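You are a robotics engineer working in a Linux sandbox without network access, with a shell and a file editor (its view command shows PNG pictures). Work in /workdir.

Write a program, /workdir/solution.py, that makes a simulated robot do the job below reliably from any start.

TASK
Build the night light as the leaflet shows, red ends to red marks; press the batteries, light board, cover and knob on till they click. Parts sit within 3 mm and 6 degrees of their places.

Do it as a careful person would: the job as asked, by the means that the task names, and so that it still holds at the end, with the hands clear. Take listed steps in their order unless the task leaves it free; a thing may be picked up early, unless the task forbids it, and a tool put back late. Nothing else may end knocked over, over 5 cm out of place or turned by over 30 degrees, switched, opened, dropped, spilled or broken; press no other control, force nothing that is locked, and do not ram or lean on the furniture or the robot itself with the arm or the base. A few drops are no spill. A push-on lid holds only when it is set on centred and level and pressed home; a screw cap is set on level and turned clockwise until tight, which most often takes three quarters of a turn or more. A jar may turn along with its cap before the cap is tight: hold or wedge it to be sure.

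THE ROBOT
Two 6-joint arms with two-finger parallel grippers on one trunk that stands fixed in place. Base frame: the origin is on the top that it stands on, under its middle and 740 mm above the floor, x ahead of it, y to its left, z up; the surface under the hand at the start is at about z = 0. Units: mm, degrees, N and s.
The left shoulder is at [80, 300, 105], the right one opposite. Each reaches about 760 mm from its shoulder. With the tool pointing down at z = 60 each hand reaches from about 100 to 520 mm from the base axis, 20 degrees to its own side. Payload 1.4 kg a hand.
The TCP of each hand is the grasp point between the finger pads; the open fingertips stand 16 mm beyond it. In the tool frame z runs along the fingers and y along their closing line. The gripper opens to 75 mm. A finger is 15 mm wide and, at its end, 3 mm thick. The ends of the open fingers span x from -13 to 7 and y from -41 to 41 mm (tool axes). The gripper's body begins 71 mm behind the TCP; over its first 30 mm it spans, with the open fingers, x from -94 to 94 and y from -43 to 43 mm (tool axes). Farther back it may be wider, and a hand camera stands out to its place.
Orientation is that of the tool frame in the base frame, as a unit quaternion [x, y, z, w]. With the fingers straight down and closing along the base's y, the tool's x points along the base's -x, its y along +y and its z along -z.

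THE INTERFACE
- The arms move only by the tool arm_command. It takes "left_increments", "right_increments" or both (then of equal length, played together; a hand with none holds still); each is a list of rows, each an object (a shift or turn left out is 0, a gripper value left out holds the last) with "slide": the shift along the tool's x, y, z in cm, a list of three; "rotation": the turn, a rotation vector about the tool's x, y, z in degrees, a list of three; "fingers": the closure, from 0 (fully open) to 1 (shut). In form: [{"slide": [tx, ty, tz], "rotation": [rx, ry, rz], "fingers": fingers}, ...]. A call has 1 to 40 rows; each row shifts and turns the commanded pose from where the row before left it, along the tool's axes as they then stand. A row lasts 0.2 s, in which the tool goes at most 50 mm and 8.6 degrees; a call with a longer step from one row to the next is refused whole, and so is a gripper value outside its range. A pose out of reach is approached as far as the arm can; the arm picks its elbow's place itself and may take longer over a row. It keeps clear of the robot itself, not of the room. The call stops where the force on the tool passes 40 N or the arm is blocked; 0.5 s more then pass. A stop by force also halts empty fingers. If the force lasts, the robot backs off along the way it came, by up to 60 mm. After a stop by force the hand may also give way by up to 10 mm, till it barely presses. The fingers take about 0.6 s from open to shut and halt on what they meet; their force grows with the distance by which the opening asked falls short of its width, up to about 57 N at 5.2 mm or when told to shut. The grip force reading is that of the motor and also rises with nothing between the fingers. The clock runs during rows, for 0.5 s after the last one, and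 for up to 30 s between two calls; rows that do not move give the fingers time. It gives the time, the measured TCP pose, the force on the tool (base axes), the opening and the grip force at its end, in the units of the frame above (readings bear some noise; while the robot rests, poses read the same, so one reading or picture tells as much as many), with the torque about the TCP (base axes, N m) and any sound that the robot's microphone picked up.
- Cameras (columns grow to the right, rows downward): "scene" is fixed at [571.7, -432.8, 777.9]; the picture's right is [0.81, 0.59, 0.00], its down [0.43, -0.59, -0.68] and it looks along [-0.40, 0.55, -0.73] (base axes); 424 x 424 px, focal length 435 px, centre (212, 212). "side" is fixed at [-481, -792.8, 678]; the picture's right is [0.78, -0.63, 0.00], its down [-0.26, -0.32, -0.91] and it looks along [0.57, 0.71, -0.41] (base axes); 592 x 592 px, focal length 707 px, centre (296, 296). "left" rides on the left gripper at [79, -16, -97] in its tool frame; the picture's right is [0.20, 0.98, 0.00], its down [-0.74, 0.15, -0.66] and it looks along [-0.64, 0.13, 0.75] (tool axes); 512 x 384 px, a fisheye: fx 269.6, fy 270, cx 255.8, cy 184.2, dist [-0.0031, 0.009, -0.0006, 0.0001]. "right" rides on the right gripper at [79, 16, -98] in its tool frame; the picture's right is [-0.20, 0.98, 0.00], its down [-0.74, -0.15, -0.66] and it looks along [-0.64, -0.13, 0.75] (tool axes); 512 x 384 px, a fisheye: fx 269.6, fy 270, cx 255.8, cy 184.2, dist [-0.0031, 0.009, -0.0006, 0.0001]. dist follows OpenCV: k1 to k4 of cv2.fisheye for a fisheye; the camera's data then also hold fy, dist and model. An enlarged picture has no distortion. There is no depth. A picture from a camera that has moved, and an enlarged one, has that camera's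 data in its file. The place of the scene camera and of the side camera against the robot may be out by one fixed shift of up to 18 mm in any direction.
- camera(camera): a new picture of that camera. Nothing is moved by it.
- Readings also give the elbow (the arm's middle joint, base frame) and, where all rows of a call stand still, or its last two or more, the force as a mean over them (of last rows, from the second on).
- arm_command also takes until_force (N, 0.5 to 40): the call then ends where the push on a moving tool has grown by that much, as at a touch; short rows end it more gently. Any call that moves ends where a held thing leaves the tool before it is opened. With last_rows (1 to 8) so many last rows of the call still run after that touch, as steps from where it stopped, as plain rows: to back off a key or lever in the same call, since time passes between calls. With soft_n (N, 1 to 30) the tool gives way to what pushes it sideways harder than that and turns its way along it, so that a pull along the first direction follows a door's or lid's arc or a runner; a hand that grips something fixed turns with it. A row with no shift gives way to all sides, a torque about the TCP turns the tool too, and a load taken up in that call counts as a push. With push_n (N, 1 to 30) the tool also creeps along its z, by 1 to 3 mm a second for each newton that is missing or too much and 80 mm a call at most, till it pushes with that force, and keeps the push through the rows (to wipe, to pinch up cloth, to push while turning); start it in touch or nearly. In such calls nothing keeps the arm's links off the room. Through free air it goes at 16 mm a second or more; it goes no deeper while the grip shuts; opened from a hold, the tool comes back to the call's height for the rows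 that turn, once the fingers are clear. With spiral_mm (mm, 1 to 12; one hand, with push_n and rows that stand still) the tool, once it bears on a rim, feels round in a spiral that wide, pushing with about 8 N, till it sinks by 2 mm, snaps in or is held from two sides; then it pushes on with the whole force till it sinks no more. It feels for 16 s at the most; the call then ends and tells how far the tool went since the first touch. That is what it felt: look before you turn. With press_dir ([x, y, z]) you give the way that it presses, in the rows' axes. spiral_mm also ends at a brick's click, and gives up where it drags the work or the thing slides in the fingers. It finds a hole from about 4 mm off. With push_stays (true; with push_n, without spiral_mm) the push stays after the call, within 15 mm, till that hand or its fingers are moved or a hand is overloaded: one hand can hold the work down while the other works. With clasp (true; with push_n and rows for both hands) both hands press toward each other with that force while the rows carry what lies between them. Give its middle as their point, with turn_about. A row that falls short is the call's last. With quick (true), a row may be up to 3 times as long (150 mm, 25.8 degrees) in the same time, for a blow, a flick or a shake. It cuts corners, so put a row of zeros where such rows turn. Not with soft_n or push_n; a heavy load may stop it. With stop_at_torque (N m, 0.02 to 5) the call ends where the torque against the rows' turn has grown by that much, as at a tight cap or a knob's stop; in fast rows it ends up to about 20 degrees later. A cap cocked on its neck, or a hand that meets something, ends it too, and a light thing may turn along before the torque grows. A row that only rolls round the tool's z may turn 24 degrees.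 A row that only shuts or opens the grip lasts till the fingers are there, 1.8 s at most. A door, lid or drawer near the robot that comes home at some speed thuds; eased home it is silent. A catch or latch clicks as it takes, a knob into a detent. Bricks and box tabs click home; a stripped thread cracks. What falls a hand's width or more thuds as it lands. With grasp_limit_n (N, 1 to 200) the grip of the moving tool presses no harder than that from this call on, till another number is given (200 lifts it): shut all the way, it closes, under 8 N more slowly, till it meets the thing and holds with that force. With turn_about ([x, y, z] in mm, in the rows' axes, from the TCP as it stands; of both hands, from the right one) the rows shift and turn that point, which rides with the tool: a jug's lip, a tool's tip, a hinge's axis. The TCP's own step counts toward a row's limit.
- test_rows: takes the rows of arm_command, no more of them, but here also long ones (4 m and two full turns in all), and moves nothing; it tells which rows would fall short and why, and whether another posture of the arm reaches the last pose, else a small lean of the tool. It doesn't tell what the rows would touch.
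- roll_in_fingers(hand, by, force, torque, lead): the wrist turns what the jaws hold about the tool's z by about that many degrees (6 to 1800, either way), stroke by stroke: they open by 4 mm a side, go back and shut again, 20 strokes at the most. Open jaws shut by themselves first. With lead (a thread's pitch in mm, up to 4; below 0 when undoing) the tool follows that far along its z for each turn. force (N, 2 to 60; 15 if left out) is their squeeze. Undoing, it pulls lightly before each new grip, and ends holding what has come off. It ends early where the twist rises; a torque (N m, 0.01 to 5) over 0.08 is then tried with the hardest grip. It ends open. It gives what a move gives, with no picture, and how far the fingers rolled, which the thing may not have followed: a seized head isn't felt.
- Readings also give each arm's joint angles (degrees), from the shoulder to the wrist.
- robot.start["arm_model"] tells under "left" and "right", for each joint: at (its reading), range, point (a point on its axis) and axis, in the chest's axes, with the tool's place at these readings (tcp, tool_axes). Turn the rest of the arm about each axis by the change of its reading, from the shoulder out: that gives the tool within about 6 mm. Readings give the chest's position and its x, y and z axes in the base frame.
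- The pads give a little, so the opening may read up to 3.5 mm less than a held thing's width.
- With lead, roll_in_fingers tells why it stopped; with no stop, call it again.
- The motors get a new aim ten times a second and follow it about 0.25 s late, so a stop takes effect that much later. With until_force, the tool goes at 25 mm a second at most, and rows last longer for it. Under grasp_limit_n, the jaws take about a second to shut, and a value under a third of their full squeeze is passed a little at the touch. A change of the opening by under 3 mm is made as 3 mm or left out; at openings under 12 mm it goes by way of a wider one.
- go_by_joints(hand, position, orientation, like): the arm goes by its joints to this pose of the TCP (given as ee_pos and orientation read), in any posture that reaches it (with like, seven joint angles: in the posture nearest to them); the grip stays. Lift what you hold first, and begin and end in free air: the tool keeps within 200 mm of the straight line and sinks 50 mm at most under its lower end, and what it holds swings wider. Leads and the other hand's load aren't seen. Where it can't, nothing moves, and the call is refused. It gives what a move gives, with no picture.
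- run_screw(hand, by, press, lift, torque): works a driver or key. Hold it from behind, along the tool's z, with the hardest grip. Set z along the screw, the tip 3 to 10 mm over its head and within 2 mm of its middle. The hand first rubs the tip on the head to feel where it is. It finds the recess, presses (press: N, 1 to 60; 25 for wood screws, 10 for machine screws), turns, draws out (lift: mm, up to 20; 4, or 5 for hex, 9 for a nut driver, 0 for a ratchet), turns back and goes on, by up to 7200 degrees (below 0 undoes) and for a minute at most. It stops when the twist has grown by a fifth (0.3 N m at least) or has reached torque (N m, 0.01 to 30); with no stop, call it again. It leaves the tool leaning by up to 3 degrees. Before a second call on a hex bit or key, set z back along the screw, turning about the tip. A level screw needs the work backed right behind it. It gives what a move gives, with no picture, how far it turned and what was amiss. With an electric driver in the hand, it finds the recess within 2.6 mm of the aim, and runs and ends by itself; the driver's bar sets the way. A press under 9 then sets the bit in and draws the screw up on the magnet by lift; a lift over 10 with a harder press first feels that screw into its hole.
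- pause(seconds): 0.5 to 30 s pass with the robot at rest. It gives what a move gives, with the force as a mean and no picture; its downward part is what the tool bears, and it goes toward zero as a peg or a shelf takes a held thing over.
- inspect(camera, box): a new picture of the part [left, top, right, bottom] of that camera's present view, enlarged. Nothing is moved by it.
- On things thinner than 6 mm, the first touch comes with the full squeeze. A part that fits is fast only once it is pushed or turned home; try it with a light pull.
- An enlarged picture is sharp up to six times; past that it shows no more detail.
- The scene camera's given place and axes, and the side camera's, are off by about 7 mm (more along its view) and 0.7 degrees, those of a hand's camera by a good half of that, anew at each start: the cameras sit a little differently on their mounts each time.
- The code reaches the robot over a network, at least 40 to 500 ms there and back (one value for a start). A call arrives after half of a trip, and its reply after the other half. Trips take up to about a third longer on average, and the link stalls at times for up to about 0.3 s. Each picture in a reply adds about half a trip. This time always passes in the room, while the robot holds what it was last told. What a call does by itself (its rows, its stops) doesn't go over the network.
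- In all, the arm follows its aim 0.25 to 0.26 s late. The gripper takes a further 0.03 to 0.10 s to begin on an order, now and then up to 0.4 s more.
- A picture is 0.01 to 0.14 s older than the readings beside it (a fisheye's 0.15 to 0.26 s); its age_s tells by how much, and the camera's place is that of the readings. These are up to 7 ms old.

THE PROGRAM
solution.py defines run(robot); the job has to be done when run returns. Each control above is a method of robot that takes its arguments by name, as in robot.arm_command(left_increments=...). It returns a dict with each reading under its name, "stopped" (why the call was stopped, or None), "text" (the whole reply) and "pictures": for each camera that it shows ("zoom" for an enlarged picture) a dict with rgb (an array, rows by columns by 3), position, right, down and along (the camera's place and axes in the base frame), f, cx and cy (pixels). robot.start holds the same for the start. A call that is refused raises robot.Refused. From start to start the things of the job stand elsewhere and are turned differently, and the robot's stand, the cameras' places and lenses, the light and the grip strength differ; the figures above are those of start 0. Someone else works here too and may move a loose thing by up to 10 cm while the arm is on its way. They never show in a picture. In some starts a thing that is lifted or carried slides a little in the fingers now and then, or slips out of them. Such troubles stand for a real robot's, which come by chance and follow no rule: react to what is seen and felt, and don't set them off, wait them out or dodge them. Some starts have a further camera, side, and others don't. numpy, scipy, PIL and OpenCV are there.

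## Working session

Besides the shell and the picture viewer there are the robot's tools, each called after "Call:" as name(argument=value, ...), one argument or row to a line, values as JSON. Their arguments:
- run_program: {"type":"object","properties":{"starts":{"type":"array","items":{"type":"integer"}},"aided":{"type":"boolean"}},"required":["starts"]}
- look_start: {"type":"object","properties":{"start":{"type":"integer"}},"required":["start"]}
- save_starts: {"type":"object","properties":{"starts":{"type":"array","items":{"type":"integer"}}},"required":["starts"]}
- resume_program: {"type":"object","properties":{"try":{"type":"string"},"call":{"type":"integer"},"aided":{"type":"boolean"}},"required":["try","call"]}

Start 0 reads:
time_s: 0.0
left_ee_pos: [397.8, 296.6, 112.8]
left_orientation: [-0.001, 1.0, -0.003, -0.009]
left_force: [-0.3, 0.9, 0.0]
left_torque: [0.03, 0.01, 0.0]
left_opening: 75.0
left_gripper_force: 0.0
left_joint angles: [0.3, 25.6, 0.0, 76.1, 79.3, 89.6, 0.4]
left_elbow: [193.8, 298.9, 343.0]
right_ee_pos: [398.7, -296.7, 119.0]
right_orientation: [-0.006, 1.0, 0.004, -0.014]
right_force: [-0.9, 0.0, 0.1]
right_torque: [-0.01, -0.01, 0.02]
right_opening: 75.0
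right_gripper_force: 0.1
right_joint angles: [0.4, 26.5, 0.0, 73.5, 81.6, 89.6, -0.3]
right_elbow: [197.9, -298.8, 340.7]
chest position: [-0.1, -0.0, 105.1]
chest axes: [[1.0, 0.0, 0.0], [0.0, 1.0, 0.0], [0.0, 0.0, 1.0]]
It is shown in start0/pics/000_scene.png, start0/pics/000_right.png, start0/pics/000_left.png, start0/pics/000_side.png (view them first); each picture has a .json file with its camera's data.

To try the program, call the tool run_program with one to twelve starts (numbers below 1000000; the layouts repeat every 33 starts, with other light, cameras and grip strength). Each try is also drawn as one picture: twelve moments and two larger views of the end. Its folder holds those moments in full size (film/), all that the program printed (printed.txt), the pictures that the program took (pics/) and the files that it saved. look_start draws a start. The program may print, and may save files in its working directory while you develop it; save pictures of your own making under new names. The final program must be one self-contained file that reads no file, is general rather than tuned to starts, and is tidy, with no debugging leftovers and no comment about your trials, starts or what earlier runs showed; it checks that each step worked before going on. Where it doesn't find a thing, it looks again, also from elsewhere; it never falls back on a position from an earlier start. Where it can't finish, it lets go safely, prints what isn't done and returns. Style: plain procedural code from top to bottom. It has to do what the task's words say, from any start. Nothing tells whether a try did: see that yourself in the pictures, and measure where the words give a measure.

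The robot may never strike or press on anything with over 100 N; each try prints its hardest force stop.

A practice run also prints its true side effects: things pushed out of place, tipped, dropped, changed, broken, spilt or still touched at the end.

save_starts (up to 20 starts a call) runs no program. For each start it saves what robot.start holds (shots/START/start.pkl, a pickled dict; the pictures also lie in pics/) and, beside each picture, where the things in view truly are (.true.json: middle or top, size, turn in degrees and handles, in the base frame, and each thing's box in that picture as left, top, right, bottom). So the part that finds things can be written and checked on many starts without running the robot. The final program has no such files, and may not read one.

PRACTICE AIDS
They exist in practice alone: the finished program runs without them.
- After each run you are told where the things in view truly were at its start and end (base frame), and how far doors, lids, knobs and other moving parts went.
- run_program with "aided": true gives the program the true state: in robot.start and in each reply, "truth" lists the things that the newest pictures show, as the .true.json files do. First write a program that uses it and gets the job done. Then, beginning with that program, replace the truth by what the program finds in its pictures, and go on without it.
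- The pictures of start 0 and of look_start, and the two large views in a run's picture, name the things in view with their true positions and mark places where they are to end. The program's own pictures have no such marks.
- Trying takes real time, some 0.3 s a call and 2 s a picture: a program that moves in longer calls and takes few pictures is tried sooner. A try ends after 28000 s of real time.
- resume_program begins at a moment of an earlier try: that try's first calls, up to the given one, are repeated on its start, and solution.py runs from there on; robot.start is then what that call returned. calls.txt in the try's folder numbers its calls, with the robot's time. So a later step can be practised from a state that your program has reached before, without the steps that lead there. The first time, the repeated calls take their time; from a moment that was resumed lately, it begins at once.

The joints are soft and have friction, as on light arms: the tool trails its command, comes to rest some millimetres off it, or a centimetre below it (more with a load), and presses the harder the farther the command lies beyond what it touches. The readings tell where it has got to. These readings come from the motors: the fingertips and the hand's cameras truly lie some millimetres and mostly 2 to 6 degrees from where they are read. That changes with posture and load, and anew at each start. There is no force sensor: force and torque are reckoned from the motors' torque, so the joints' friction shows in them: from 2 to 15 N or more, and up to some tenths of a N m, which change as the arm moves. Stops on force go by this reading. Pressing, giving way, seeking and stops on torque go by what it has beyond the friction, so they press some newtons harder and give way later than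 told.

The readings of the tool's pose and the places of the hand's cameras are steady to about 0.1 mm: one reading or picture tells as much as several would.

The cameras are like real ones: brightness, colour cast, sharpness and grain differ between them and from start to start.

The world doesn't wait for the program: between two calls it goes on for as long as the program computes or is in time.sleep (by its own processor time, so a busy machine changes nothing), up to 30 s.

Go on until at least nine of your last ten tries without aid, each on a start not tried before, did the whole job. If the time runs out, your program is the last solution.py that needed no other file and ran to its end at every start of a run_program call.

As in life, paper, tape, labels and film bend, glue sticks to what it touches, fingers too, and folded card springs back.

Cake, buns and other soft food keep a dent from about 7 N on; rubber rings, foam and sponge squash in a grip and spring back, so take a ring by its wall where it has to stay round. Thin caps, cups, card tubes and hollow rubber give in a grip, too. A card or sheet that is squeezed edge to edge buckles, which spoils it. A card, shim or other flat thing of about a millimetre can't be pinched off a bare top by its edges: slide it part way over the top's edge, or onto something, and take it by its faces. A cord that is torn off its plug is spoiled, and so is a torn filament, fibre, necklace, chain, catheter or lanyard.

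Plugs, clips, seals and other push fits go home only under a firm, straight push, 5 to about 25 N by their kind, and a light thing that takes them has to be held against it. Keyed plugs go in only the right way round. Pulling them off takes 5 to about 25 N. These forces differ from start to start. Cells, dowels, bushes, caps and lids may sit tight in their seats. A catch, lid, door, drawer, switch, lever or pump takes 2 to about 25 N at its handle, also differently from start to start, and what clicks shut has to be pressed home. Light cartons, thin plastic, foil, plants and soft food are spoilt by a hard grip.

```bash
cd /workdir; ls -laR . | head -50; nproc; free -g; python3 -c "import cv2, scipy, numpy; print(cv2.__version__, scipy.__version__, numpy.__version__)"; pip list 2>/dev/null
```

```text
.:
total 16
drwxr-xr-x  4 agent agent 4096 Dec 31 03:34 .
drwxr-xr-x 22 root  root  4096 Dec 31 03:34 ..
drwxr-xr-x  2 agent agent 4096 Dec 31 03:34 pics
drwxr-xr-x  3 agent agent 4096 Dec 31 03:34 start0

./pics:
total 8
drwxr-xr-x 2 agent agent 4096 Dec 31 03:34 .
drwxr-xr-x 4 agent agent 4096 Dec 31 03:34 ..

./start0:
total 12
drwxr-xr-x 3 agent agent 4096 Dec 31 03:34 .
drwxr-xr-x 4 agent agent 4096 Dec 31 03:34 ..
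drwxr-xr-x 2 agent agent 4096 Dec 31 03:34 pics

./start0/pics:
total 1296
drwxr-xr-x 2 agent agent   4096 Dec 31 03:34 .
drwxr-xr-x 3 agent agent   4096 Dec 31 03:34 ..
-rw-r--r-- 1 agent agent    271 Jan  1  1970 000_left.json
-rw-r--r-- 1 agent agent 253866 Jan  1  1970 000_left.png
-rw-r--r-- 1 agent agent    273 Jan  1  1970 000_right.json
-rw-r--r-- 1 agent agent 226241 Jan  1  1970 000_right.png
-rw-r--r-- 1 agent agent    194 Jan  1  1970 000_scene.json
-rw-r--r-- 1 agent agent 296315 Jan  1  1970 000_scene.png
-rw-r--r-- 1 agent agent    195 Jan  1  1970 000_side.json
-rw-r--r-- 1 agent agent 516661 Jan  1  1970 000_side.png
2
               total        used        free      shared  buff/cache   available
Mem:               3           0           3           0           0           3
Swap:              0           0           0
4.12.0 1.16.1 2.3.5
```

View /workdir/start0/pics/000_scene.png

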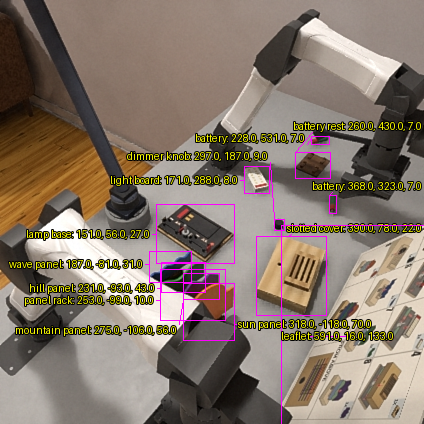

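View /workdir/start0/pics/000_right.png

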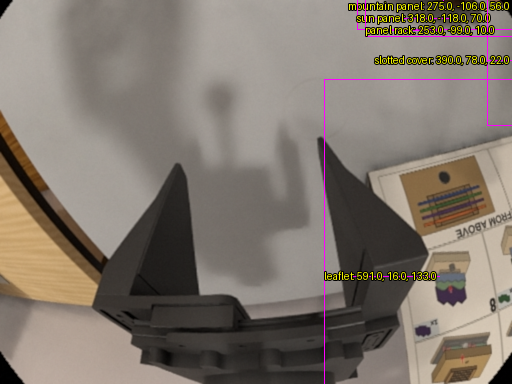

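View /workdir/start0/pics/000_left.png

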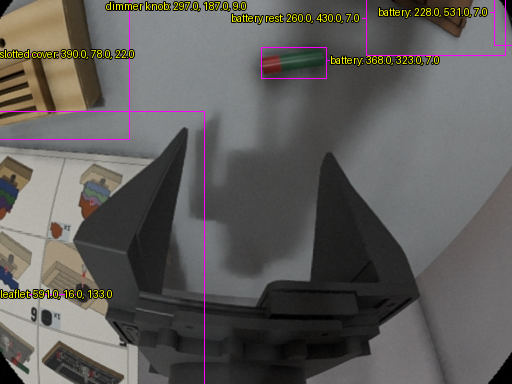

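View /workdir/start0/pics/000_side.png

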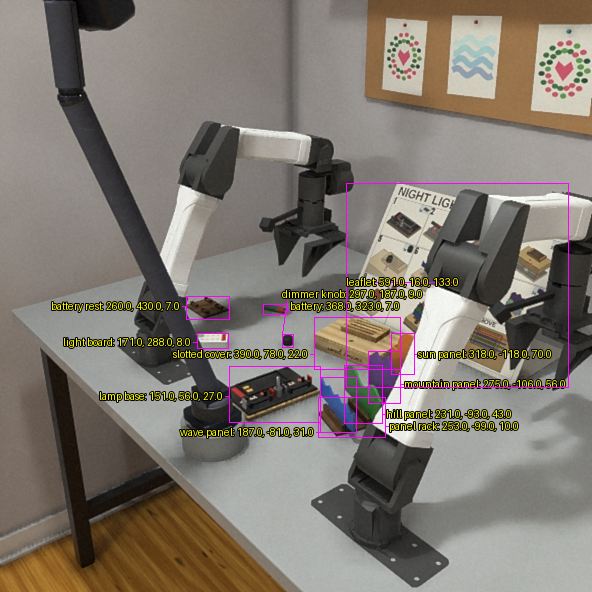

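Call:
save_starts(
  starts=[0,1,2,3,4,5,6,7,8,9,10,11,12,13,14,15,16,17,18,19],
)

```text
shots/0: start.pkl, pics/000_scene.true.json, pics/000_right.true.json, pics/000_left.true.json, pics/000_side.true.json
shots/1: start.pkl, pics/000_scene.true.json, pics/000_right.true.json, pics/000_left.true.json, pics/000_side.true.json
shots/2: start.pkl, pics/000_scene.true.json, pics/000_right.true.json, pics/000_left.true.json, pics/000_side.true.json
shots/3: start.pkl, pics/000_scene.true.json, pics/000_right.true.json, pics/000_left.true.json, pics/000_side.true.json
shots/4: start.pkl, pics/000_scene.true.json, pics/000_right.true.json, pics/000_left.true.json, pics/000_side.true.json
shots/5: start.pkl, pics/000_scene.true.json, pics/000_right.true.json, pics/000_left.true.json, pics/000_side.true.json
shots/6: start.pkl, pics/000_scene.true.json, pics/000_right.true.json, pics/000_left.true.json, pics/000_side.true.json
shots/7: start.pkl, pics/000_scene.true.json, pics/000_right.true.json, pics/000_left.true.json, pics/000_side.true.json
shots/8: start.pkl, pics/000_scene.true.json, pics/000_right.true.json, pics/000_left.true.json, pics/000_side.true.json
shots/9: start.pkl, pics/000_scene.true.json, pics/000_right.true.json, pics/000_left.true.json, pics/000_side.true.json
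shots/10: start.pkl, pics/000_scene.true.json, pics/000_right.true.json, pics/000_left.true.json, pics/000_side.true.json
shots/11: start.pkl, pics/000_scene.true.json, pics/000_right.true.json, pics/000_left.true.json, pics/000_side.true.json
shots/12: start.pkl, pics/000_scene.true.json, pics/000_right.true.json, pics/000_left.true.json, pics/000_side.true.json
shots/13: start.pkl, pics/000_scene.true.json, pics/000_right.true.json, pics/000_left.true.json, pics/000_side.true.json
shots/14: start.pkl, pics/000_scene.true.json, pics/000_right.true.json, pics/000_left.true.json, pics/000_side.true.json
shots/15: start.pkl, pics/000_scene.true.json, pics/000_right.true.json, pics/000_left.true.json, pics/000_side.true.json
shots/16: start.pkl, pics/000_scene.true.json, pics/000_right.true.json, pics/000_left.true.json, pics/000_side.true.json
shots/17: start.pkl, pics/000_scene.true.json, pics/000_right.true.json, pics/000_left.true.json, pics/000_side.true.json
shots/18: start.pkl, pics/000_scene.true.json, pics/000_right.true.json, pics/000_left.true.json, pics/000_side.true.json
shots/19: start.pkl, pics/000_scene.true.json, pics/000_right.true.json, pics/000_left.true.json, pics/000_side.true.json
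```

```bash
cd /workdir; cat start0/pics/*.json; ls -R shots | head -40
```

```text
{"position": [321.5, 280.5, 211.2], "right": [-0.2041, 0.9789, -0.0027], "down": [0.7497, 0.158, 0.6426], "along": [0.6295, 0.1292, -0.7661], "f": 269.6, "cx": 255.8, "cy": 184.2, "fy": 270.0, "dist": [-0.0031, 0.009, -0.0006, 0.0001], "model": "fisheye", "age_s": 0.205}{"position": [322.9, -281.7, 218.8], "right": [0.1905, 0.9817, 0.0009], "down": [0.7588, -0.1478, 0.6343], "along": [0.6228, -0.1201, -0.7731], "f": 269.6, "cx": 255.8, "cy": 184.2, "fy": 270.0, "dist": [-0.0031, 0.009, -0.0006, 0.0001], "model": "fisheye", "age_s": 0.201}{"position": [571.7, -432.8, 777.9], "right": [0.808, 0.5891, 0.0], "down": [0.4311, -0.5913, -0.6815], "along": [-0.4015, 0.5507, -0.7318], "f": 434.6, "cx": 212.0, "cy": 212.0, "age_s": 0.092}{"position": [-481.0, -792.8, 678.0], "right": [0.7775, -0.6289, 0.0], "down": [-0.2579, -0.3188, -0.9121], "along": [0.5736, 0.7092, -0.41], "f": 707.4, "cx": 296.0, "cy": 296.0, "age_s": 0.098}shots:
0
1
10
11
12
13
14
15
16
17
18
19
2
3
4
5
6
7
8
9

shots/0:
pics
start.pkl

shots/0/pics:
000_left.json
000_left.png
000_left.true.json
000_right.json
000_right.png
000_right.true.json
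000_scene.json
000_scene.png
000_scene.true.json
000_side.json
000_side.png
000_side.true.json
```

```bash
cd /workdir; cat shots/0/pics/000_scene.true.json; echo; python3 -c "
import pickle
s=pickle.load(open('shots/0/start.pkl','rb'))
for k,v in s.items():
    if k=='pictures':
        for c,p in v.items(): print(c,{a:(b.shape if hasattr(b,'shape') else b) for a,b in p.items()})
    else: print(k,':',v)
"
```

```text
{"time_s": 0.0, "things": [{"name": "lamp base", "centre": [151.0, 56.0, 27.0], "size": [150.0, 100.0, 53.0], "yaw": -4.0, "tilt": 0, "foot_top_z": [0.0, 53.0], "box": [156, 204, 234, 263]}, {"name": "wave panel", "centre": [187.0, -81.0, 31.0], "size": [120.0, 4.0, 49.0], "yaw": -106.0, "tilt": 0, "foot_top_z": [6.0, 55.0], "box": [149, 251, 191, 282]}, {"name": "hill panel", "centre": [231.0, -93.0, 43.0], "size": [120.0, 4.0, 73.0], "yaw": -106.0, "tilt": 0, "foot_top_z": [6.0, 79.0], "box": [161, 262, 205, 292]}, {"name": "mountain panel", "centre": [275.0, -106.0, 56.0], "size": [120.0, 4.0, 100.0], "yaw": -106.0, "tilt": 0, "foot_top_z": [6.0, 106.0], "box": [183, 273, 219, 299]}, {"name": "sun panel", "centre": [318.0, -118.0, 70.0], "size": [120.0, 4.0, 128.0], "yaw": -106.0, "tilt": 1, "foot_top_z": [6.0, 134.0], "box": [183, 283, 234, 340]}, {"name": "battery", "centre": [368.0, 323.0, 7.0], "size": [50.0, 14.0, 14.0], "yaw": -68.0, "tilt": 0, "foot_top_z": [0.0, 14.0], "box": [329, 195, 336, 213]}, {"name": "battery", "centre": [228.0, 531.0, 7.0], "size": [50.0, 14.0, 14.0], "yaw": -123.0, "tilt": 0, "foot_top_z": [0.0, 14.0], "box": [311, 136, 329, 144]}, {"name": "light board", "centre": [171.0, 288.0, 8.0], "size": [80.0, 36.0, 15.0], "yaw": 144.0, "tilt": 0, "foot_top_z": [0.0, 15.0], "box": [244, 166, 269, 193]}, {"name": "slotted cover",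 "centre": [390.0, 78.0, 22.0], "size": [150.0, 100.0, 44.0], "yaw": -78.0, "tilt": 0, "foot_top_z": [0.0, 44.0], "box": [256, 236, 326, 315]}, {"name": "dimmer knob", "centre": [297.0, 187.0, 9.0], "size": [22.0, 22.0, 17.0], "yaw": -89.0, "tilt": 0, "foot_top_z": [0.0, 17.0], "box": [274, 219, 284, 230]}, {"name": "battery rest", "centre": [260.0, 430.0, 7.0], "size": [64.0, 80.0, 13.0], "yaw": 0.0, "tilt": 0, "foot_top_z": [0.0, 13.0], "box": [295, 152, 330, 178]}, {"name": "panel rack", "centre": [253.0, -99.0, 10.0], "size": [70.0, 174.0, 19.0], "yaw": -106.0, "tilt": 0, "foot_top_z": [0.0, 19.0], "box": [160, 269, 225, 320]}, {"name": "leaflet", "centre": [591.0, 16.0, 133.0], "size": [420.0, 193.0, 265.0], "yaw": -87.0, "tilt": 0, "foot_top_z": [0.0, 265.0], "box": [281, 225, 424, 424]}]}
stopped : None
text : time_s: 0.0
left_ee_pos: [397.8, 296.6, 112.8]
left_orientation: [-0.001, 1.0, -0.003, -0.009]
left_force: [-0.3, 0.9, 0.0]
left_torque: [0.03, 0.01, 0.0]
left_opening: 75.0
left_gripper_force: 0.0
left_joint angles: [0.3, 25.6, 0.0, 76.1, 79.3, 89.6, 0.4]
left_elbow: [193.8, 298.9, 343.0]
right_ee_pos: [398.7, -296.7, 119.0]
right_orientation: [-0.006, 1.0, 0.004, -0.014]
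right_force: [-0.9, 0.0, 0.1]
right_torque: [-0.01, -0.01, 0.02]
right_opening: 75.0
right_gripper_force: 0.1
right_joint angles: [0.4, 26.5, 0.0, 73.5, 81.6, 89.6, -0.3]
right_elbow: [197.9, -298.8, 340.7]
chest position: [-0.1, -0.0, 105.1]
chest axes: [[1.0, 0.0, 0.0], [0.0, 1.0, 0.0], [0.0, 0.0, 1.0]]
time_s : 0.0
left_ee_pos : [397.8, 296.6, 112.8]
left_orientation : [-0.001, 1.0, -0.003, -0.009]
left_force : [-0.3, 0.9, 0.0]
left_torque : [0.03, 0.01, 0.0]
left_opening : 75.0
left_gripper_force : 0.0
left_joint angles : [0.3, 25.6, 0.0, 76.1, 79.3, 89.6, 0.4]
left_elbow : [193.8, 298.9, 343.0]
right_ee_pos : [398.7, -296.7, 119.0]
right_orientation : [-0.006, 1.0, 0.004, -0.014]
right_force : [-0.9, 0.0, 0.1]
right_torque : [-0.01, -0.01, 0.02]
right_opening : 75.0
right_gripper_force : 0.1
right_joint angles : [0.4, 26.5, 0.0, 73.5, 81.6, 89.6, -0.3]
right_elbow : [197.9, -298.8, 340.7]
chest position : [-0.1, -0.0, 105.1]
chest axes : [[1.0, 0.0, 0.0], [0.0, 1.0, 0.0], [0.0, 0.0, 1.0]]
scene {'position': (3,), 'right': (3,), 'down': (3,), 'along': (3,), 'f': 434.6, 'cx': 212.0, 'cy': 212.0, 'age_s': 0.092, 'rgb': (424, 424, 3)}
right {'position': (3,), 'right': (3,), 'down': (3,), 'along': (3,), 'f': 269.6, 'cx': 255.8, 'cy': 184.2, 'fy': 270.0, 'dist': (4,), 'model': 'fisheye', 'age_s': 0.201, 'rgb': (384, 512, 3)}
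left {'position': (3,), 'right': (3,), 'down': (3,), 'along': (3,), 'f': 269.6, 'cx': 255.8, 'cy': 184.2, 'fy': 270.0, 'dist': (4,), 'model': 'fisheye', 'age_s': 0.205, 'rgb': (384, 512, 3)}
side {'position': (3,), 'right': (3,), 'down': (3,), 'along': (3,), 'f': 707.4, 'cx': 296.0, 'cy': 296.0, 'age_s': 0.098, 'rgb': (592, 592, 3)}
arm_model : {'left': {'at': [0.35, 25.58, 0.0, 76.12, 79.28, 89.65, 0.42], 'range': [[-148.0, 173.0], [-88.0, 118.0], [0.0, 0.0], [2.0, 175.0], [-88.0, 88.0], [2.0, 178.0], [-118.0, 118.0]], 'point': [[60.0, 300.0, -40.9], [80.0, 299.9, 0.0], [80.0, 299.9, 0.0], [194.0, 299.2, 238.2], [446.1, 297.6, 247.2], [484.3, 297.4, 172.5], [444.2, 297.4, 137.9]], 'axis': [[0.0, 0.0, -1.0], [0.0061, 1.0, 0.0], [0.0, 0.0, 0.0], [0.0061, 1.0, 0.0], [0.0061, 1.0, 0.0], [0.9998, -0.0061, -0.0173], [0.0173, 0.006, 0.9998]], 'slides': [False, False, False, False, False, False, False], 'tcp': [397.9, 296.6, 7.7], 'tool_axes': [[-0.9999, -0.0012, 0.0173], [-0.0013, 1.0, -0.006], [-0.0173, -0.006, -0.9998]]}, 'right': {'at': [0.38, 26.46, 0.0, 73.53, 81.62, 89.6, -0.35], 'range': [[-148.0, 173.0], [-88.0, 118.0], [0.0, 0.0], [2.0, 175.0], [-88.0, 88.0], [2.0, 178.0], [-118.0, 118.0]], 'point': [[60.0, -300.0, -40.9], [80.0, -299.8, 0.0], [80.0, -299.8, 0.0], [197.6, -299.1, 236.4], [449.3, -297.4, 253.0], [486.7, -297.1, 177.9], [446.3, -297.2, 143.7]], 'axis': [[0.0, 0.0, 1.0], [-0.0067, 1.0, 0.0], [0.0, 0.0, 0.0], [-0.0067, 1.0, 0.0], [-0.0067, 1.0, 0.0], [-0.9996, -0.0067, 0.028], [-0.0281, 0.0067, -0.9996]], 'slides': [False, False, False, False, False, False, False], 'tcp': [398.6, -296.8, 14.0], 'tool_axes': [[-0.9995, -0.0128, 0.028], [-0.0126, 0.9999, 0.0071], [-0.0281, 0.0067, -0.9996]]}}
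```

Call:
save_starts(
  starts=[20,21,22,23,24,25,26,27,28,29,30,31,32],
)

```text
shots/20: start.pkl, pics/000_scene.true.json, pics/000_right.true.json, pics/000_left.true.json, pics/000_side.true.json
shots/21: start.pkl, pics/000_scene.true.json, pics/000_right.true.json, pics/000_left.true.json, pics/000_side.true.json
shots/22: start.pkl, pics/000_scene.true.json, pics/000_right.true.json, pics/000_left.true.json, pics/000_side.true.json
shots/23: start.pkl, pics/000_scene.true.json, pics/000_right.true.json, pics/000_left.true.json, pics/000_side.true.json
shots/24: start.pkl, pics/000_scene.true.json, pics/000_right.true.json, pics/000_left.true.json, pics/000_side.true.json
shots/25: start.pkl, pics/000_scene.true.json, pics/000_right.true.json, pics/000_left.true.json, pics/000_side.true.json
shots/26: start.pkl, pics/000_scene.true.json, pics/000_right.true.json, pics/000_left.true.json, pics/000_side.true.json
shots/27: start.pkl, pics/000_scene.true.json, pics/000_right.true.json, pics/000_left.true.json, pics/000_side.true.json
shots/28: start.pkl, pics/000_scene.true.json, pics/000_right.true.json, pics/000_left.true.json, pics/000_side.true.json
shots/29: start.pkl, pics/000_scene.true.json, pics/000_right.true.json, pics/000_left.true.json, pics/000_side.true.json
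shots/30: start.pkl, pics/000_scene.true.json, pics/000_right.true.json, pics/000_left.true.json, pics/000_side.true.json
shots/31: start.pkl, pics/000_scene.true.json, pics/000_right.true.json, pics/000_left.true.json, pics/000_side.true.json
shots/32: start.pkl, pics/000_scene.true.json, pics/000_right.true.json, pics/000_left.true.json, pics/000_side.true.json
```

```bash
cd /workdir; cat > /workdir/truth_table.py <<'E'
import json,glob,pickle
for s in range(33):
    th={}
    for f in sorted(glob.glob(f'shots/{s}/pics/*.true.json')):
        for t in json.load(open(f))['things']:
            th[(t['name'],tuple(t['centre']))]=t
    st=pickle.load(open(f'shots/{s}/start.pkl','rb'))
    print(s, list(st['pictures'].keys()), st['pictures']['scene']['position'], st['pictures']['scene']['f'], st['chest position'], st['left_ee_pos'], st['right_ee_pos'])
    print('   ', '; '.join(f"{t['name'].replace(' panel','')} {int(t['centre'][0])},{int(t['centre'][1])},{int(t['centre'][2])} y{int(t['yaw'])}" for k,t in sorted(th.items())))
E
python3 truth_table.py
```

```text
0 ['scene', 'right', 'left', 'side'] [ 571.7 -432.8  777.9] 434.6 [-0.1, -0.0, 105.1] [397.8, 296.6, 112.8] [398.7, -296.7, 119.0]
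    battery 228,531,7 y-123; battery 368,323,7 y-68; battery rest 260,430,7 y0; dimmer knob 297,187,9 y-89; hill 231,-93,43 y-106; lamp base 151,56,27 y-4; leaflet 591,16,133 y-87; light board 171,288,8 y144; mountain 275,-106,56 y-106; panel rack 253,-99,10 y-106; slotted cover 390,78,22 y-78; sun 318,-118,70 y-106; wave 187,-81,31 y-106
1 ['scene', 'right', 'left', 'side'] [-335.5 -436.2  691.8] 392.3 [-0.1, 0.0, 105.1] [397.1, 296.6, 112.0] [398.9, -296.5, 118.7]
    battery 53,536,7 y50; battery 380,751,7 y101; battery rest 260,630,7 y0; dimmer knob 306,489,9 y115; hill 156,7,43 y-110; lamp base 245,211,27 y-122; leaflet 613,278,133 y-92; light board 222,375,8 y76; mountain 199,-9,56 y-110; panel rack 177,-1,10 y-110; slotted cover 439,253,22 y89; sun 241,-24,70 y-110; wave 112,23,31 y-110
2 ['scene', 'right', 'left', 'side'] [-440.8 -385.4 1208.4] 574.9 [0.3, -0.0, 104.9] [397.0, 296.3, 112.5] [399.2, -295.8, 118.9]
    battery 95,543,7 y-24; battery 113,442,7 y166; battery rest 260,630,7 y0; dimmer knob 270,755,9 y109; hill 164,18,43 y-81; lamp base 181,212,27 y-97; leaflet 585,206,133 y-91; light board 480,538,8 y-28; mountain 210,25,56 y-81; panel rack 187,21,10 y-81; slotted cover 351,318,22 y-83; sun 254,31,70 y-81; wave 119,11,31 y-81
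3 ['scene', 'right', 'left', 'side'] [-285.6 -349.4  663.4] 421.4 [0.1, -0.0, 105.0] [396.9, 296.8, 124.0] [294.2, -375.8, 125.1]
    battery 550,279,7 y135; battery 601,183,7 y143; battery rest 629,474,7 y-45; dimmer knob 499,428,9 y28; hill 301,17,43 y-162; lamp base 412,189,27 y9; leaflet 535,-118,133 y-145; light board 634,335,8 y26; mountain 315,-27,56 y-162; panel rack 308,-5,10 y-162; slotted cover 357,453,22 y-120; sun 329,-69,70 y-162; wave 287,61,31 y-162
4 ['scene', 'right', 'left', 'side'] [-209.3 -284.7  853.3] 522.5 [0.0, -0.1, 105.0] [397.7, 296.4, 126.0] [394.5, -296.6, 124.5]
    battery 404,334,7 y54; battery 502,328,7 y163; battery rest 260,430,7 y0; dimmer knob 334,-6,9 y108; hill 225,-203,43 y-64; lamp base 196,72,27 y158; leaflet 573,43,133 y-96; light board 379,565,8 y49; mountain 267,-183,56 y-64; panel rack 246,-193,10 y-64; slotted cover 275,244,22 y-175; sun 307,-163,70 y-64; wave 184,-224,31 y-64
5 ['scene', 'right', 'left', 'side'] [ -36.4 -310.5  927.4] 441.9 [-0.1, 0.0, 105.0] [191.1, 629.3, 113.0] [396.5, -296.1, 121.0]
    battery 186,410,7 y145; battery 396,571,7 y98; battery rest 260,530,7 y0; dimmer knob 412,476,9 y30; hill 175,-103,43 y-56; lamp base 420,281,27 y-83; light board 488,462,8 y-107; mountain 213,-77,56 y-56; panel rack 194,-90,10 y-56; slotted cover 277,98,22 y96; sun 249,-51,70 y-56; wave 137,-129,31 y-56
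6 ['scene', 'right', 'left', 'side'] [ -411.1 -1131.4  1143.5] 582.5 [0.2, -0.1, 105.1] [398.4, 296.4, 112.4] [398.4, -296.7, 118.8]
    battery 172,102,7 y138; battery 543,371,7 y109; battery rest 260,430,7 y0; dimmer knob 424,328,9 y139; hill 303,-183,43 y-91; lamp base 299,93,27 y176; leaflet 612,103,133 y-88; light board 113,22,8 y46; mountain 349,-184,56 y-91; panel rack 326,-184,10 y-91; slotted cover 301,255,22 y170; sun 393,-185,70 y-91; wave 257,-182,31 y-91
7 ['scene', 'right', 'left', 'side'] [-375.2 -601.  1094.3] 477.9 [-0.1, 0.1, 105.0] [187.1, 628.7, 108.1] [397.5, -296.3, 120.3]
    battery 166,608,7 y-7; battery 367,505,7 y147; battery rest 260,530,7 y0; dimmer knob 401,341,9 y17; hill 301,-87,43 y-73; lamp base 277,158,27 y91; light board 433,541,8 y102; mountain 345,-73,56 y-73; panel rack 323,-80,10 y-73; slotted cover 199,392,22 y-101; sun 388,-61,70 y-73; wave 257,-100,31 y-73
8 ['scene', 'right', 'left', 'side'] [-341.5  -19.1  793.6] 339.7 [0.0, -0.2, 105.2] [294.2, 374.9, 127.6] [398.7, -296.4, 119.1]
    battery 122,138,7 y15; battery 153,191,7 y-69; battery rest 21,134,7 y45; dimmer knob 67,-73,9 y59; hill 413,-310,43 y-10; lamp base 352,-79,27 y48; leaflet 526,135,133 y-35; light board 247,-242,8 y-96; mountain 421,-265,56 y-10; panel rack 417,-288,10 y-10; slotted cover 206,22,22 y104; sun 429,-221,70 y-10; wave 404,-356,31 y-10
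9 ['scene', 'right', 'left', 'side'] [-159.2 -509.3  847.3] 433.3 [0.1, 0.1, 105.1] [398.8, 296.1, 112.0] [398.7, -296.6, 118.9]
    battery 311,96,7 y102; battery 350,286,7 y161; battery rest 260,230,7 y0; dimmer knob 338,207,9 y-2; hill 340,-375,43 y-111; lamp base 251,-178,27 y-94; leaflet 517,-61,133 y-90; light board 425,269,8 y102; mountain 383,-391,56 y-111; panel rack 361,-383,10 y-111; slotted cover 136,49,22 y-73; sun 425,-407,70 y-111; wave 297,-358,31 y-111
10 ['scene', 'right', 'left', 'side'] [ -573.4 -1037.1  1078.7] 582.5 [-0.1, -0.1, 105.0] [397.6, 296.1, 110.8] [398.1, -296.4, 116.9]
    battery 82,624,7 y62; battery 222,428,7 y-67; battery rest 260,630,7 y0; dimmer knob 446,296,9 y-8; hill 160,10,43 y-62; lamp base 297,207,27 y-13; leaflet 615,242,133 y-85; light board 350,414,8 y-136; mountain 201,32,56 y-62; panel rack 180,21,10 y-62; slotted cover 453,664,22 y78; sun 240,52,70 y-62; wave 119,-11,31 y-62
11 ['scene', 'right', 'left', 'side'] [-205.5  623.9  760.1] 385.5 [0.2, 0.1, 105.0] [397.1, 296.2, 112.5] [399.4, -296.4, 119.1]
    battery 168,459,7 y-88; battery 551,208,7 y-6; battery rest 260,430,7 y0; dimmer knob 418,531,9 y-170; hill 292,-249,43 y-55; lamp base 217,-13,27 y-162; leaflet 537,-66,133 y-92; light board 461,258,8 y-129; mountain 330,-222,56 y-55; panel rack 311,-235,10 y-55; slotted cover 275,267,22 y34; sun 366,-196,70 y-55; wave 255,-275,31 y-55
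12 ['scene', 'right', 'left', 'side'] [ 418.7 -892.2  729.5] 470.6 [-0.0, 0.0, 105.0] [400.6, 296.4, 109.1] [188.9, -628.8, 118.0]
    battery 67,82,7 y39; battery 436,64,7 y3; battery rest 260,130,7 y0; dimmer knob 301,-63,9 y-13; hill 223,-401,43 y-111; lamp base 230,-228,27 y-89; light board 346,-260,8 y55; mountain 266,-418,56 y-111; panel rack 245,-410,10 y-111; slotted cover 182,-45,22 y-114; sun 308,-434,70 y-111; wave 180,-385,31 y-111
13 ['scene', 'right', 'left', 'side'] [-158.9 -633.1  910. ] 508.1 [0.0, -0.0, 105.0] [399.4, 296.1, 114.0] [188.6, -630.3, 121.7]
    battery 329,239,10 y-143; battery 448,-131,7 y3; battery rest 380,217,7 y16; dimmer knob 82,-19,9 y106; hill 212,-371,43 y-106; lamp base 267,-171,27 y-7; light board 214,373,8 y4; mountain 256,-383,56 y-106; panel rack 234,-377,10 y-106; slotted cover 248,85,22 y86; sun 299,-396,70 y-106; wave 168,-358,31 y-106
14 ['scene', 'right', 'left', 'side'] [ 560.1 -838.5  713.9] 462.4 [0.2, 0.0, 105.0] [400.1, 296.6, 105.0] [187.0, -629.3, 118.0]
    battery 239,136,7 y61; battery 319,88,7 y-31; battery rest 260,230,7 y0; dimmer knob 406,218,9 y-169; hill 221,-417,43 y-88; lamp base 245,-170,27 y-74; light board 397,-80,8 y89; mountain 267,-415,56 y-88; panel rack 244,-416,10 y-88; slotted cover 132,49,22 y-85; sun 311,-414,70 y-88; wave 175,-419,31 y-88
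15 ['scene', 'right', 'left', 'side'] [790.  556.1 857. ] 429.0 [-0.1, 0.1, 105.0] [396.8, 296.6, 119.6] [295.9, -243.4, 127.2]
    battery 529,324,7 y156; battery 721,329,7 y-170; battery rest 629,474,7 y-45; dimmer knob 510,278,9 y151; hill 232,-14,43 y-110; lamp base 438,168,27 y120; leaflet 549,-101,133 y-136; light board 646,245,8 y105; mountain 275,-30,56 y-110; panel rack 254,-22,10 y-110; slotted cover 393,430,22 y-63; sun 317,-45,70 y-110; wave 189,1,31 y-110
16 ['scene', 'right', 'left', 'side'] [-124.4 -329.7  841.3] 401.2 [0.2, 0.0, 104.9] [397.7, 296.0, 104.5] [399.4, -295.9, 118.0]
    battery 259,328,7 y-172; battery 352,205,7 y-56; battery rest 260,430,7 y0; dimmer knob 306,509,9 y-142; hill 268,-194,43 y-106; lamp base 214,67,27 y-15; leaflet 590,-26,133 y-95; light board 380,90,8 y161; mountain 313,-207,56 y-106; panel rack 290,-200,10 y-106; slotted cover 233,239,22 y-9; sun 355,-219,70 y-106; wave 224,-181,31 y-106
17 ['scene', 'right', 'left', 'side'] [ 663.2 -466.3  934.2] 464.0 [-0.0, -0.1, 105.2] [398.3, 296.6, 124.0] [162.9, -539.4, 123.6]
    battery 222,337,7 y-121; battery 455,208,7 y-147; battery rest 260,230,7 y0; dimmer knob 367,241,9 y145; hill 233,-419,43 y-81; lamp base 348,-186,27 y-77; leaflet 578,-92,133 y-93; light board 308,33,8 y-1; mountain 279,-412,56 y-81; panel rack 256,-415,10 y-81; slotted cover 160,-14,22 y152; sun 323,-405,70 y-81; wave 188,-426,31 y-81
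18 ['scene', 'right', 'left', 'side'] [394.7 873.2 767.7] 464.5 [0.1, 0.0, 105.0] [211.1, 517.0, 111.7] [399.2, -296.7, 119.3]
    battery 488,483,7 y158; battery 593,316,7 y-144; battery rest 527,571,7 y-21; dimmer knob 495,303,9 y25; hill 286,-58,43 y-127; lamp base 446,118,27 y158; leaflet 659,11,133 y-138; light board 567,230,8 y-60; mountain 323,-86,56 y-127; panel rack 304,-72,10 y-127; slotted cover 396,344,22 y-119; sun 358,-113,70 y-127; wave 249,-31,31 y-127
19 ['scene', 'right', 'left', 'side'] [-148.6  662.4  720.3] 366.4 [0.1, 0.0, 104.9] [398.2, 296.3, 124.3] [396.2, -296.7, 121.3]
    battery 359,404,7 y71; battery 532,426,7 y171; battery rest 260,430,7 y0; dimmer knob 184,258,9 y-96; hill 347,-214,43 y-66; lamp base 236,-22,27 y177; leaflet 580,59,133 y-89; light board 127,129,8 y-101; mountain 389,-195,56 y-66; panel rack 368,-204,10 y-66; slotted cover 332,141,22 y39; sun 430,-177,70 y-66; wave 305,-233,31 y-66
20 ['scene', 'right', 'left', 'side'] [-51.  376.4 974.6] 364.0 [0.1, -0.0, 105.0] [399.1, 296.7, 122.5] [190.5, -628.7, 119.5]
    battery 112,176,7 y-152; battery 239,342,7 y40; battery rest 260,230,7 y0; dimmer knob 346,114,9 y62; hill 245,-371,43 y-110; lamp base 217,-178,27 y-60; light board 509,108,8 y-121; mountain 288,-387,56 y-110; panel rack 266,-379,10 y-110; slotted cover 175,29,22 y10; sun 330,-402,70 y-110; wave 202,-355,31 y-110
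21 ['scene', 'right', 'left', 'side'] [ 501.7 -673.3  811.4] 440.1 [0.1, -0.2, 105.1] [397.9, 296.3, 108.5] [188.8, -526.6, 116.3]
    battery 342,-128,7 y149; battery 381,297,7 y68; battery rest 260,230,7 y0; dimmer knob 409,86,9 y-8; hill 328,-384,43 y-101; lamp base 135,-99,27 y-14; leaflet 615,-62,133 y-89; light board 400,-37,8 y90; mountain 373,-393,56 y-101; panel rack 351,-388,10 y-101; slotted cover 227,59,22 y-15; sun 417,-401,70 y-101; wave 283,-375,31 y-101
22 ['scene', 'right', 'left', 'side'] [-247.7  387.8  735.5] 406.7 [-0.0, 0.2, 104.8] [399.1, 296.5, 120.2] [161.1, -542.0, 123.2]
    battery 350,60,7 y152; battery 432,32,7 y-14; battery rest 260,230,7 y0; dimmer knob 30,174,9 y-46; hill 176,-418,43 y-88; lamp base 312,-202,27 y169; light board 459,156,8 y-159; mountain 222,-417,56 y-88; panel rack 199,-418,10 y-88; slotted cover 206,19,22 y-39; sun 267,-416,70 y-88; wave 130,-420,31 y-88
23 ['scene', 'right', 'left', 'side'] [-35.1 425.5 876.1] 481.0 [-0.2, -0.1, 104.9] [396.9, 296.1, 114.5] [397.0, -296.9, 121.5]
    battery 223,109,7 y-19; battery 364,337,7 y123; battery rest 260,230,7 y0; dimmer knob 418,-37,9 y-102; hill 350,-370,43 y-63; lamp base 207,-154,27 y-10; leaflet 598,-96,133 y-92; light board 61,113,8 y-139; mountain 391,-349,56 y-63; panel rack 371,-359,10 y-63; slotted cover 206,5,22 y-169; sun 434,-327,70 y-63; wave 309,-391,31 y-63
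24 ['scene', 'right', 'left', 'side'] [ -32.3 -448.9  817.7] 582.5 [0.1, -0.1, 104.9] [187.2, 630.6, 118.0] [397.1, -296.6, 125.7]
    battery 368,613,7 y27; battery 391,554,7 y7; battery rest 260,630,7 y0; dimmer knob 184,504,9 y130; hill 257,27,43 y-96; lamp base 391,204,27 y68; light board 505,597,8 y-4; mountain 302,22,56 y-96; panel rack 279,25,10 y-96; slotted cover 272,441,22 y87; sun 347,17,70 y-96; wave 211,32,31 y-96
25 ['scene', 'right', 'left', 'side'] [-213.1 -557.8  655.7] 453.5 [0.1, -0.0, 104.9] [395.5, 296.8, 118.9] [307.0, -297.6, 125.3]
    battery -39,226,7 y19; battery 384,227,7 y42; battery rest 210,380,7 y0; dimmer knob 148,37,9 y-164; hill 295,-243,43 y-120; lamp base 301,-4,27 y-151; leaflet 573,36,133 y-92; light board 381,417,8 y124; mountain 334,-267,56 y-120; panel rack 314,-255,10 y-120; slotted cover 258,218,22 y-93; sun 373,-289,70 y-120; wave 255,-220,31 y-120
26 ['scene', 'right', 'left', 'side'] [-1.000e-01 -5.759e+02  7.648e+02] 465.1 [0.0, -0.0, 105.0] [399.0, 296.2, 121.7] [399.3, -296.5, 120.4]
    battery 180,371,7 y-92; battery 379,371,7 y-24; battery rest 260,330,7 y0; dimmer knob 385,322,9 y-11; hill 268,-301,43 y-106; lamp base 301,-47,27 y15; leaflet 548,54,133 y-84; light board 322,233,8 y18; mountain 312,-314,56 y-106; panel rack 290,-307,10 y-106; slotted cover 127,116,22 y-163; sun 355,-326,70 y-106; wave 224,-288,31 y-106
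27 ['scene', 'right', 'left', 'side'] [ 25.5 430.4 835.6] 473.3 [0.0, -0.1, 104.9] [392.0, 295.7, 113.5] [389.5, -220.4, 119.2]
    battery 137,181,7 y-89; battery 394,326,7 y179; battery rest 260,330,7 y0; dimmer knob 79,44,9 y79; hill 334,-309,43 y-98; lamp base 275,-106,27 y168; leaflet 609,-14,133 y-96; light board 427,-133,8 y-7; mountain 380,-315,56 y-98; panel rack 357,-312,10 y-98; slotted cover 326,130,22 y23; sun 424,-322,70 y-98; wave 289,-302,31 y-98
28 ['scene', 'right', 'left', 'side'] [-177.4 -477.2  772.3] 566.7 [-0.3, -0.2, 105.0] [384.9, 221.5, 139.3] [398.0, -296.6, 118.9]
    battery 131,175,7 y87; battery 308,588,7 y55; battery rest 210,580,7 y0; dimmer knob 18,438,9 y100; hill 201,-82,43 y-65; lamp base 270,192,27 y-168; leaflet 498,199,133 y-81; light board 425,521,8 y-54; mountain 243,-63,56 y-65; panel rack 222,-72,10 y-65; slotted cover 239,400,22 y-49; sun 283,-44,70 y-65; wave 160,-102,31 y-65
29 ['scene', 'right', 'left', 'side'] [-221.7  168.1  872.3] 368.7 [0.1, -0.1, 105.1] [309.6, 296.4, 117.1] [399.4, -296.7, 118.9]
    battery -94,119,7 y-177; battery 60,-131,7 y48; battery rest 21,134,7 y45; dimmer knob 215,-1,9 y-54; hill 458,-295,43 y-47; lamp base 315,-88,27 y-54; leaflet 548,123,133 y-51; light board 102,-73,8 y134; mountain 492,-264,56 y-47; panel rack 475,-279,10 y-47; slotted cover 217,-225,22 y150; sun 524,-233,70 y-47; wave 425,-327,31 y-47
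30 ['scene', 'right', 'left', 'side'] [-135.   548.   718.5] 451.7 [0.1, 0.2, 104.8] [391.8, 296.6, 113.6] [398.9, -296.7, 119.0]
    battery 163,242,7 y28; battery 258,292,7 y-176; battery rest 260,430,7 y0; dimmer knob 357,347,9 y-6; hill 310,-140,43 y-109; lamp base 167,33,27 y-33; leaflet 590,65,133 y-91; light board 445,190,8 y73; mountain 354,-155,56 y-109; panel rack 332,-147,10 y-109; slotted cover 405,19,22 y102; sun 396,-169,70 y-109; wave 267,-124,31 y-109
31 ['scene', 'right', 'left', 'side'] [-200.4  832.5  672.4] 383.2 [-0.1, 0.0, 105.1] [397.2, 296.5, 112.0] [398.4, -296.2, 118.9]
    battery 295,583,10 y58; battery 544,563,7 y-45; battery rest 339,619,7 y1; dimmer knob 229,268,9 y92; hill 214,-18,43 y-106; lamp base 267,128,27 y173; leaflet 619,264,133 y-97; light board 245,646,8 y-1; mountain 258,-31,56 y-106; panel rack 236,-25,10 y-106; slotted cover 201,447,22 y-145; sun 301,-44,70 y-106; wave 170,-5,31 y-106
32 ['scene', 'right', 'left', 'side'] [ -47.9 -393.   847.8] 503.4 [-0.1, 0.1, 105.0] [397.0, 296.1, 113.8] [398.3, -296.9, 120.6]
    battery 185,454,7 y-86; battery 370,276,7 y27; battery rest 260,430,7 y0; dimmer knob 394,502,9 y-78; hill 201,-210,43 y-76; lamp base 267,-30,27 y-81; leaflet 582,-69,133 y-107; light board 353,124,8 y-77; mountain 246,-199,56 y-76; panel rack 223,-205,10 y-76; slotted cover 224,250,22 y-94; sun 289,-188,70 y-76; wave 156,-221,31 y-76
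```

```bash
cd /workdir; mkdir -p v; python3 -c "
import cv2,numpy as np
ims=[cv2.imread(f'shots/{s}/pics/000_scene.png') for s in range(33)]
print(set(i.shape for i in ims))
for k in range(3):
    sub=[cv2.resize(i,(424,424)) for i in ims[k*12:k*12+12]]
    while len(sub)<12: sub.append(np.zeros((424,424,3),np.uint8))
    for j,i in enumerate(sub): cv2.putText(i,str(k*12+j),(5,20),0,0.7,(0,255,255),2)
    cv2.imwrite(f'v/m{k}.png',np.vstack([np.hstack(sub[r*4:r*4+4]) for r in range(3)]))
"
cat > solution.py <<'E'
import cv2
def run(robot):
    def sv(n,r):
        for k,p in r['pictures'].items():
            print(n,k,p['rgb'].shape,p['f'],p['cx'],p['cy'])
    sv('a',robot.inspect(camera='scene',box=[280,225,424,424]))
    sv('b',robot.inspect(camera='side',box=[346,180,570,390]))
    sv('c',robot.inspect(camera='scene',box=[150,190,240,280]))
    sv('d',robot.inspect(camera='scene',box=[245,230,335,320]))
    sv('e',robot.inspect(camera='scene',box=[235,130,345,240]))
    sv('f',robot.inspect(camera='side',box=[225,345,325,445]))
    sv('g',robot.inspect(camera='side',box=[310,310,440,440]))
    r=robot.inspect(camera='left',box=[0,130,200,384])
    sv('h',r); print(r['text'])
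E
```

```text
{(424, 424, 3)}
```

View /workdir/v/m0.png

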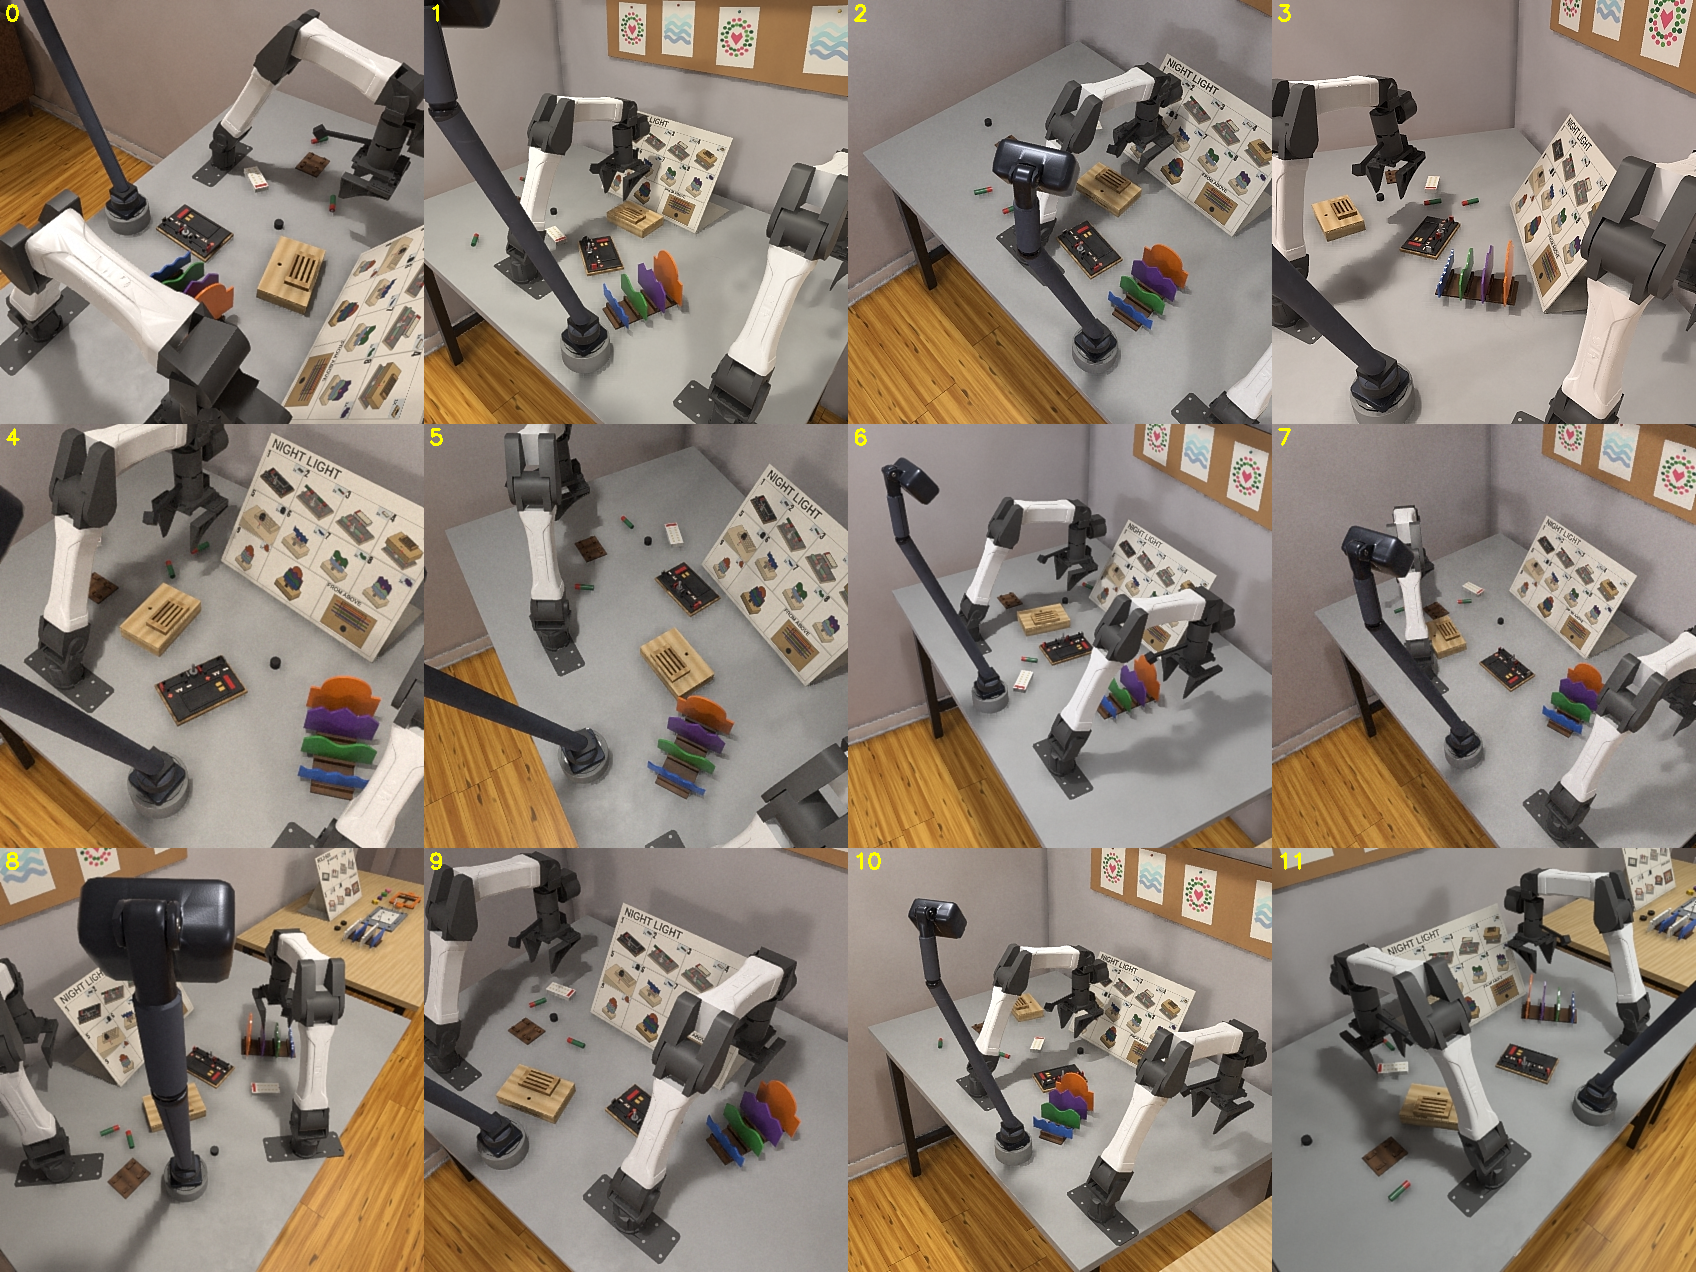

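Call:
run_program(
  starts=[0],
  aided=true,
)

```text
start 0: the program ran to its end; ended at 4 s after 8 calls; force stops 0; side effects: none; picture: runs/003_start0/film.png
truly, at the start (base frame, mm): lamp base middle [151.0, 56.0, 27.0], turned -4.0 degrees; wave panel middle [187.0, -81.0, 31.0], turned -106.0 degrees; hill panel middle [231.0, -93.0, 43.0], turned -106.0 degrees; mountain panel middle [275.0, -106.0, 56.0], turned -106.0 degrees; sun panel middle [318.0, -118.0, 70.0], turned -106.0 degrees; battery middle [368.0, 323.0, 7.0], turned -68.0 degrees; battery middle [228.0, 531.0, 7.0], turned -123.0 degrees; light board middle [171.0, 288.0, 8.0], turned 144.0 degrees; slotted cover middle [390.0, 78.0, 22.0], turned -78.0 degrees; dimmer knob middle [297.0, 187.0, 9.0], turned -89.0 degrees; battery rest middle [260.0, 430.0, 7.0], turned 0.0 degrees; panel rack middle [253.0, -99.0, 10.0], turned -106.0 degrees; leaflet middle [591.0, 16.0, 133.0], turned -87.0 degrees
truly, at the end (base frame, mm): lamp base middle [151.0, 56.0, 27.0], turned -4.0 degrees; wave panel middle [187.0, -81.0, 31.0], turned -106.0 degrees; hill panel middle [231.0, -93.0, 43.0], turned -106.0 degrees; mountain panel middle [275.0, -106.0, 56.0], turned -106.0 degrees; sun panel middle [318.0, -118.0, 70.0], turned -106.0 degrees; battery middle [368.0, 323.0, 7.0], turned -68.0 degrees; battery middle [228.0, 531.0, 7.0], turned -123.0 degrees; light board middle [171.0, 288.0, 8.0], turned 144.0 degrees; slotted cover middle [390.0, 78.0, 22.0], turned -78.0 degrees; dimmer knob middle [297.0, 187.0, 9.0], turned -89.0 degrees; battery rest middle [260.0, 430.0, 7.0], turned 0.0 degrees; panel rack middle [253.0, -99.0, 10.0], turned -106.0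 degrees; leaflet middle [591.0, 16.0, 133.0], turned -87.0 degrees
a zoom (424, 424, 3) 925.9 -27.7 -27.7
b zoom (592, 592, 3) 1869.6 -132.1 325.1
c zoom (424, 424, 3) 2047.2 292.1 103.6
d zoom (424, 424, 3) 2047.2 -155.5 -84.8
e zoom (424, 424, 3) 1675.0 -88.7 316.1
f zoom (592, 592, 3) 4187.9 420.3 -290.1
g zoom (592, 592, 3) 3221.5 -63.8 -63.8
h zoom (512, 512, 3) 209.5 449.1 62.5
0.78 times; it has an f, cx and cy of its own
```

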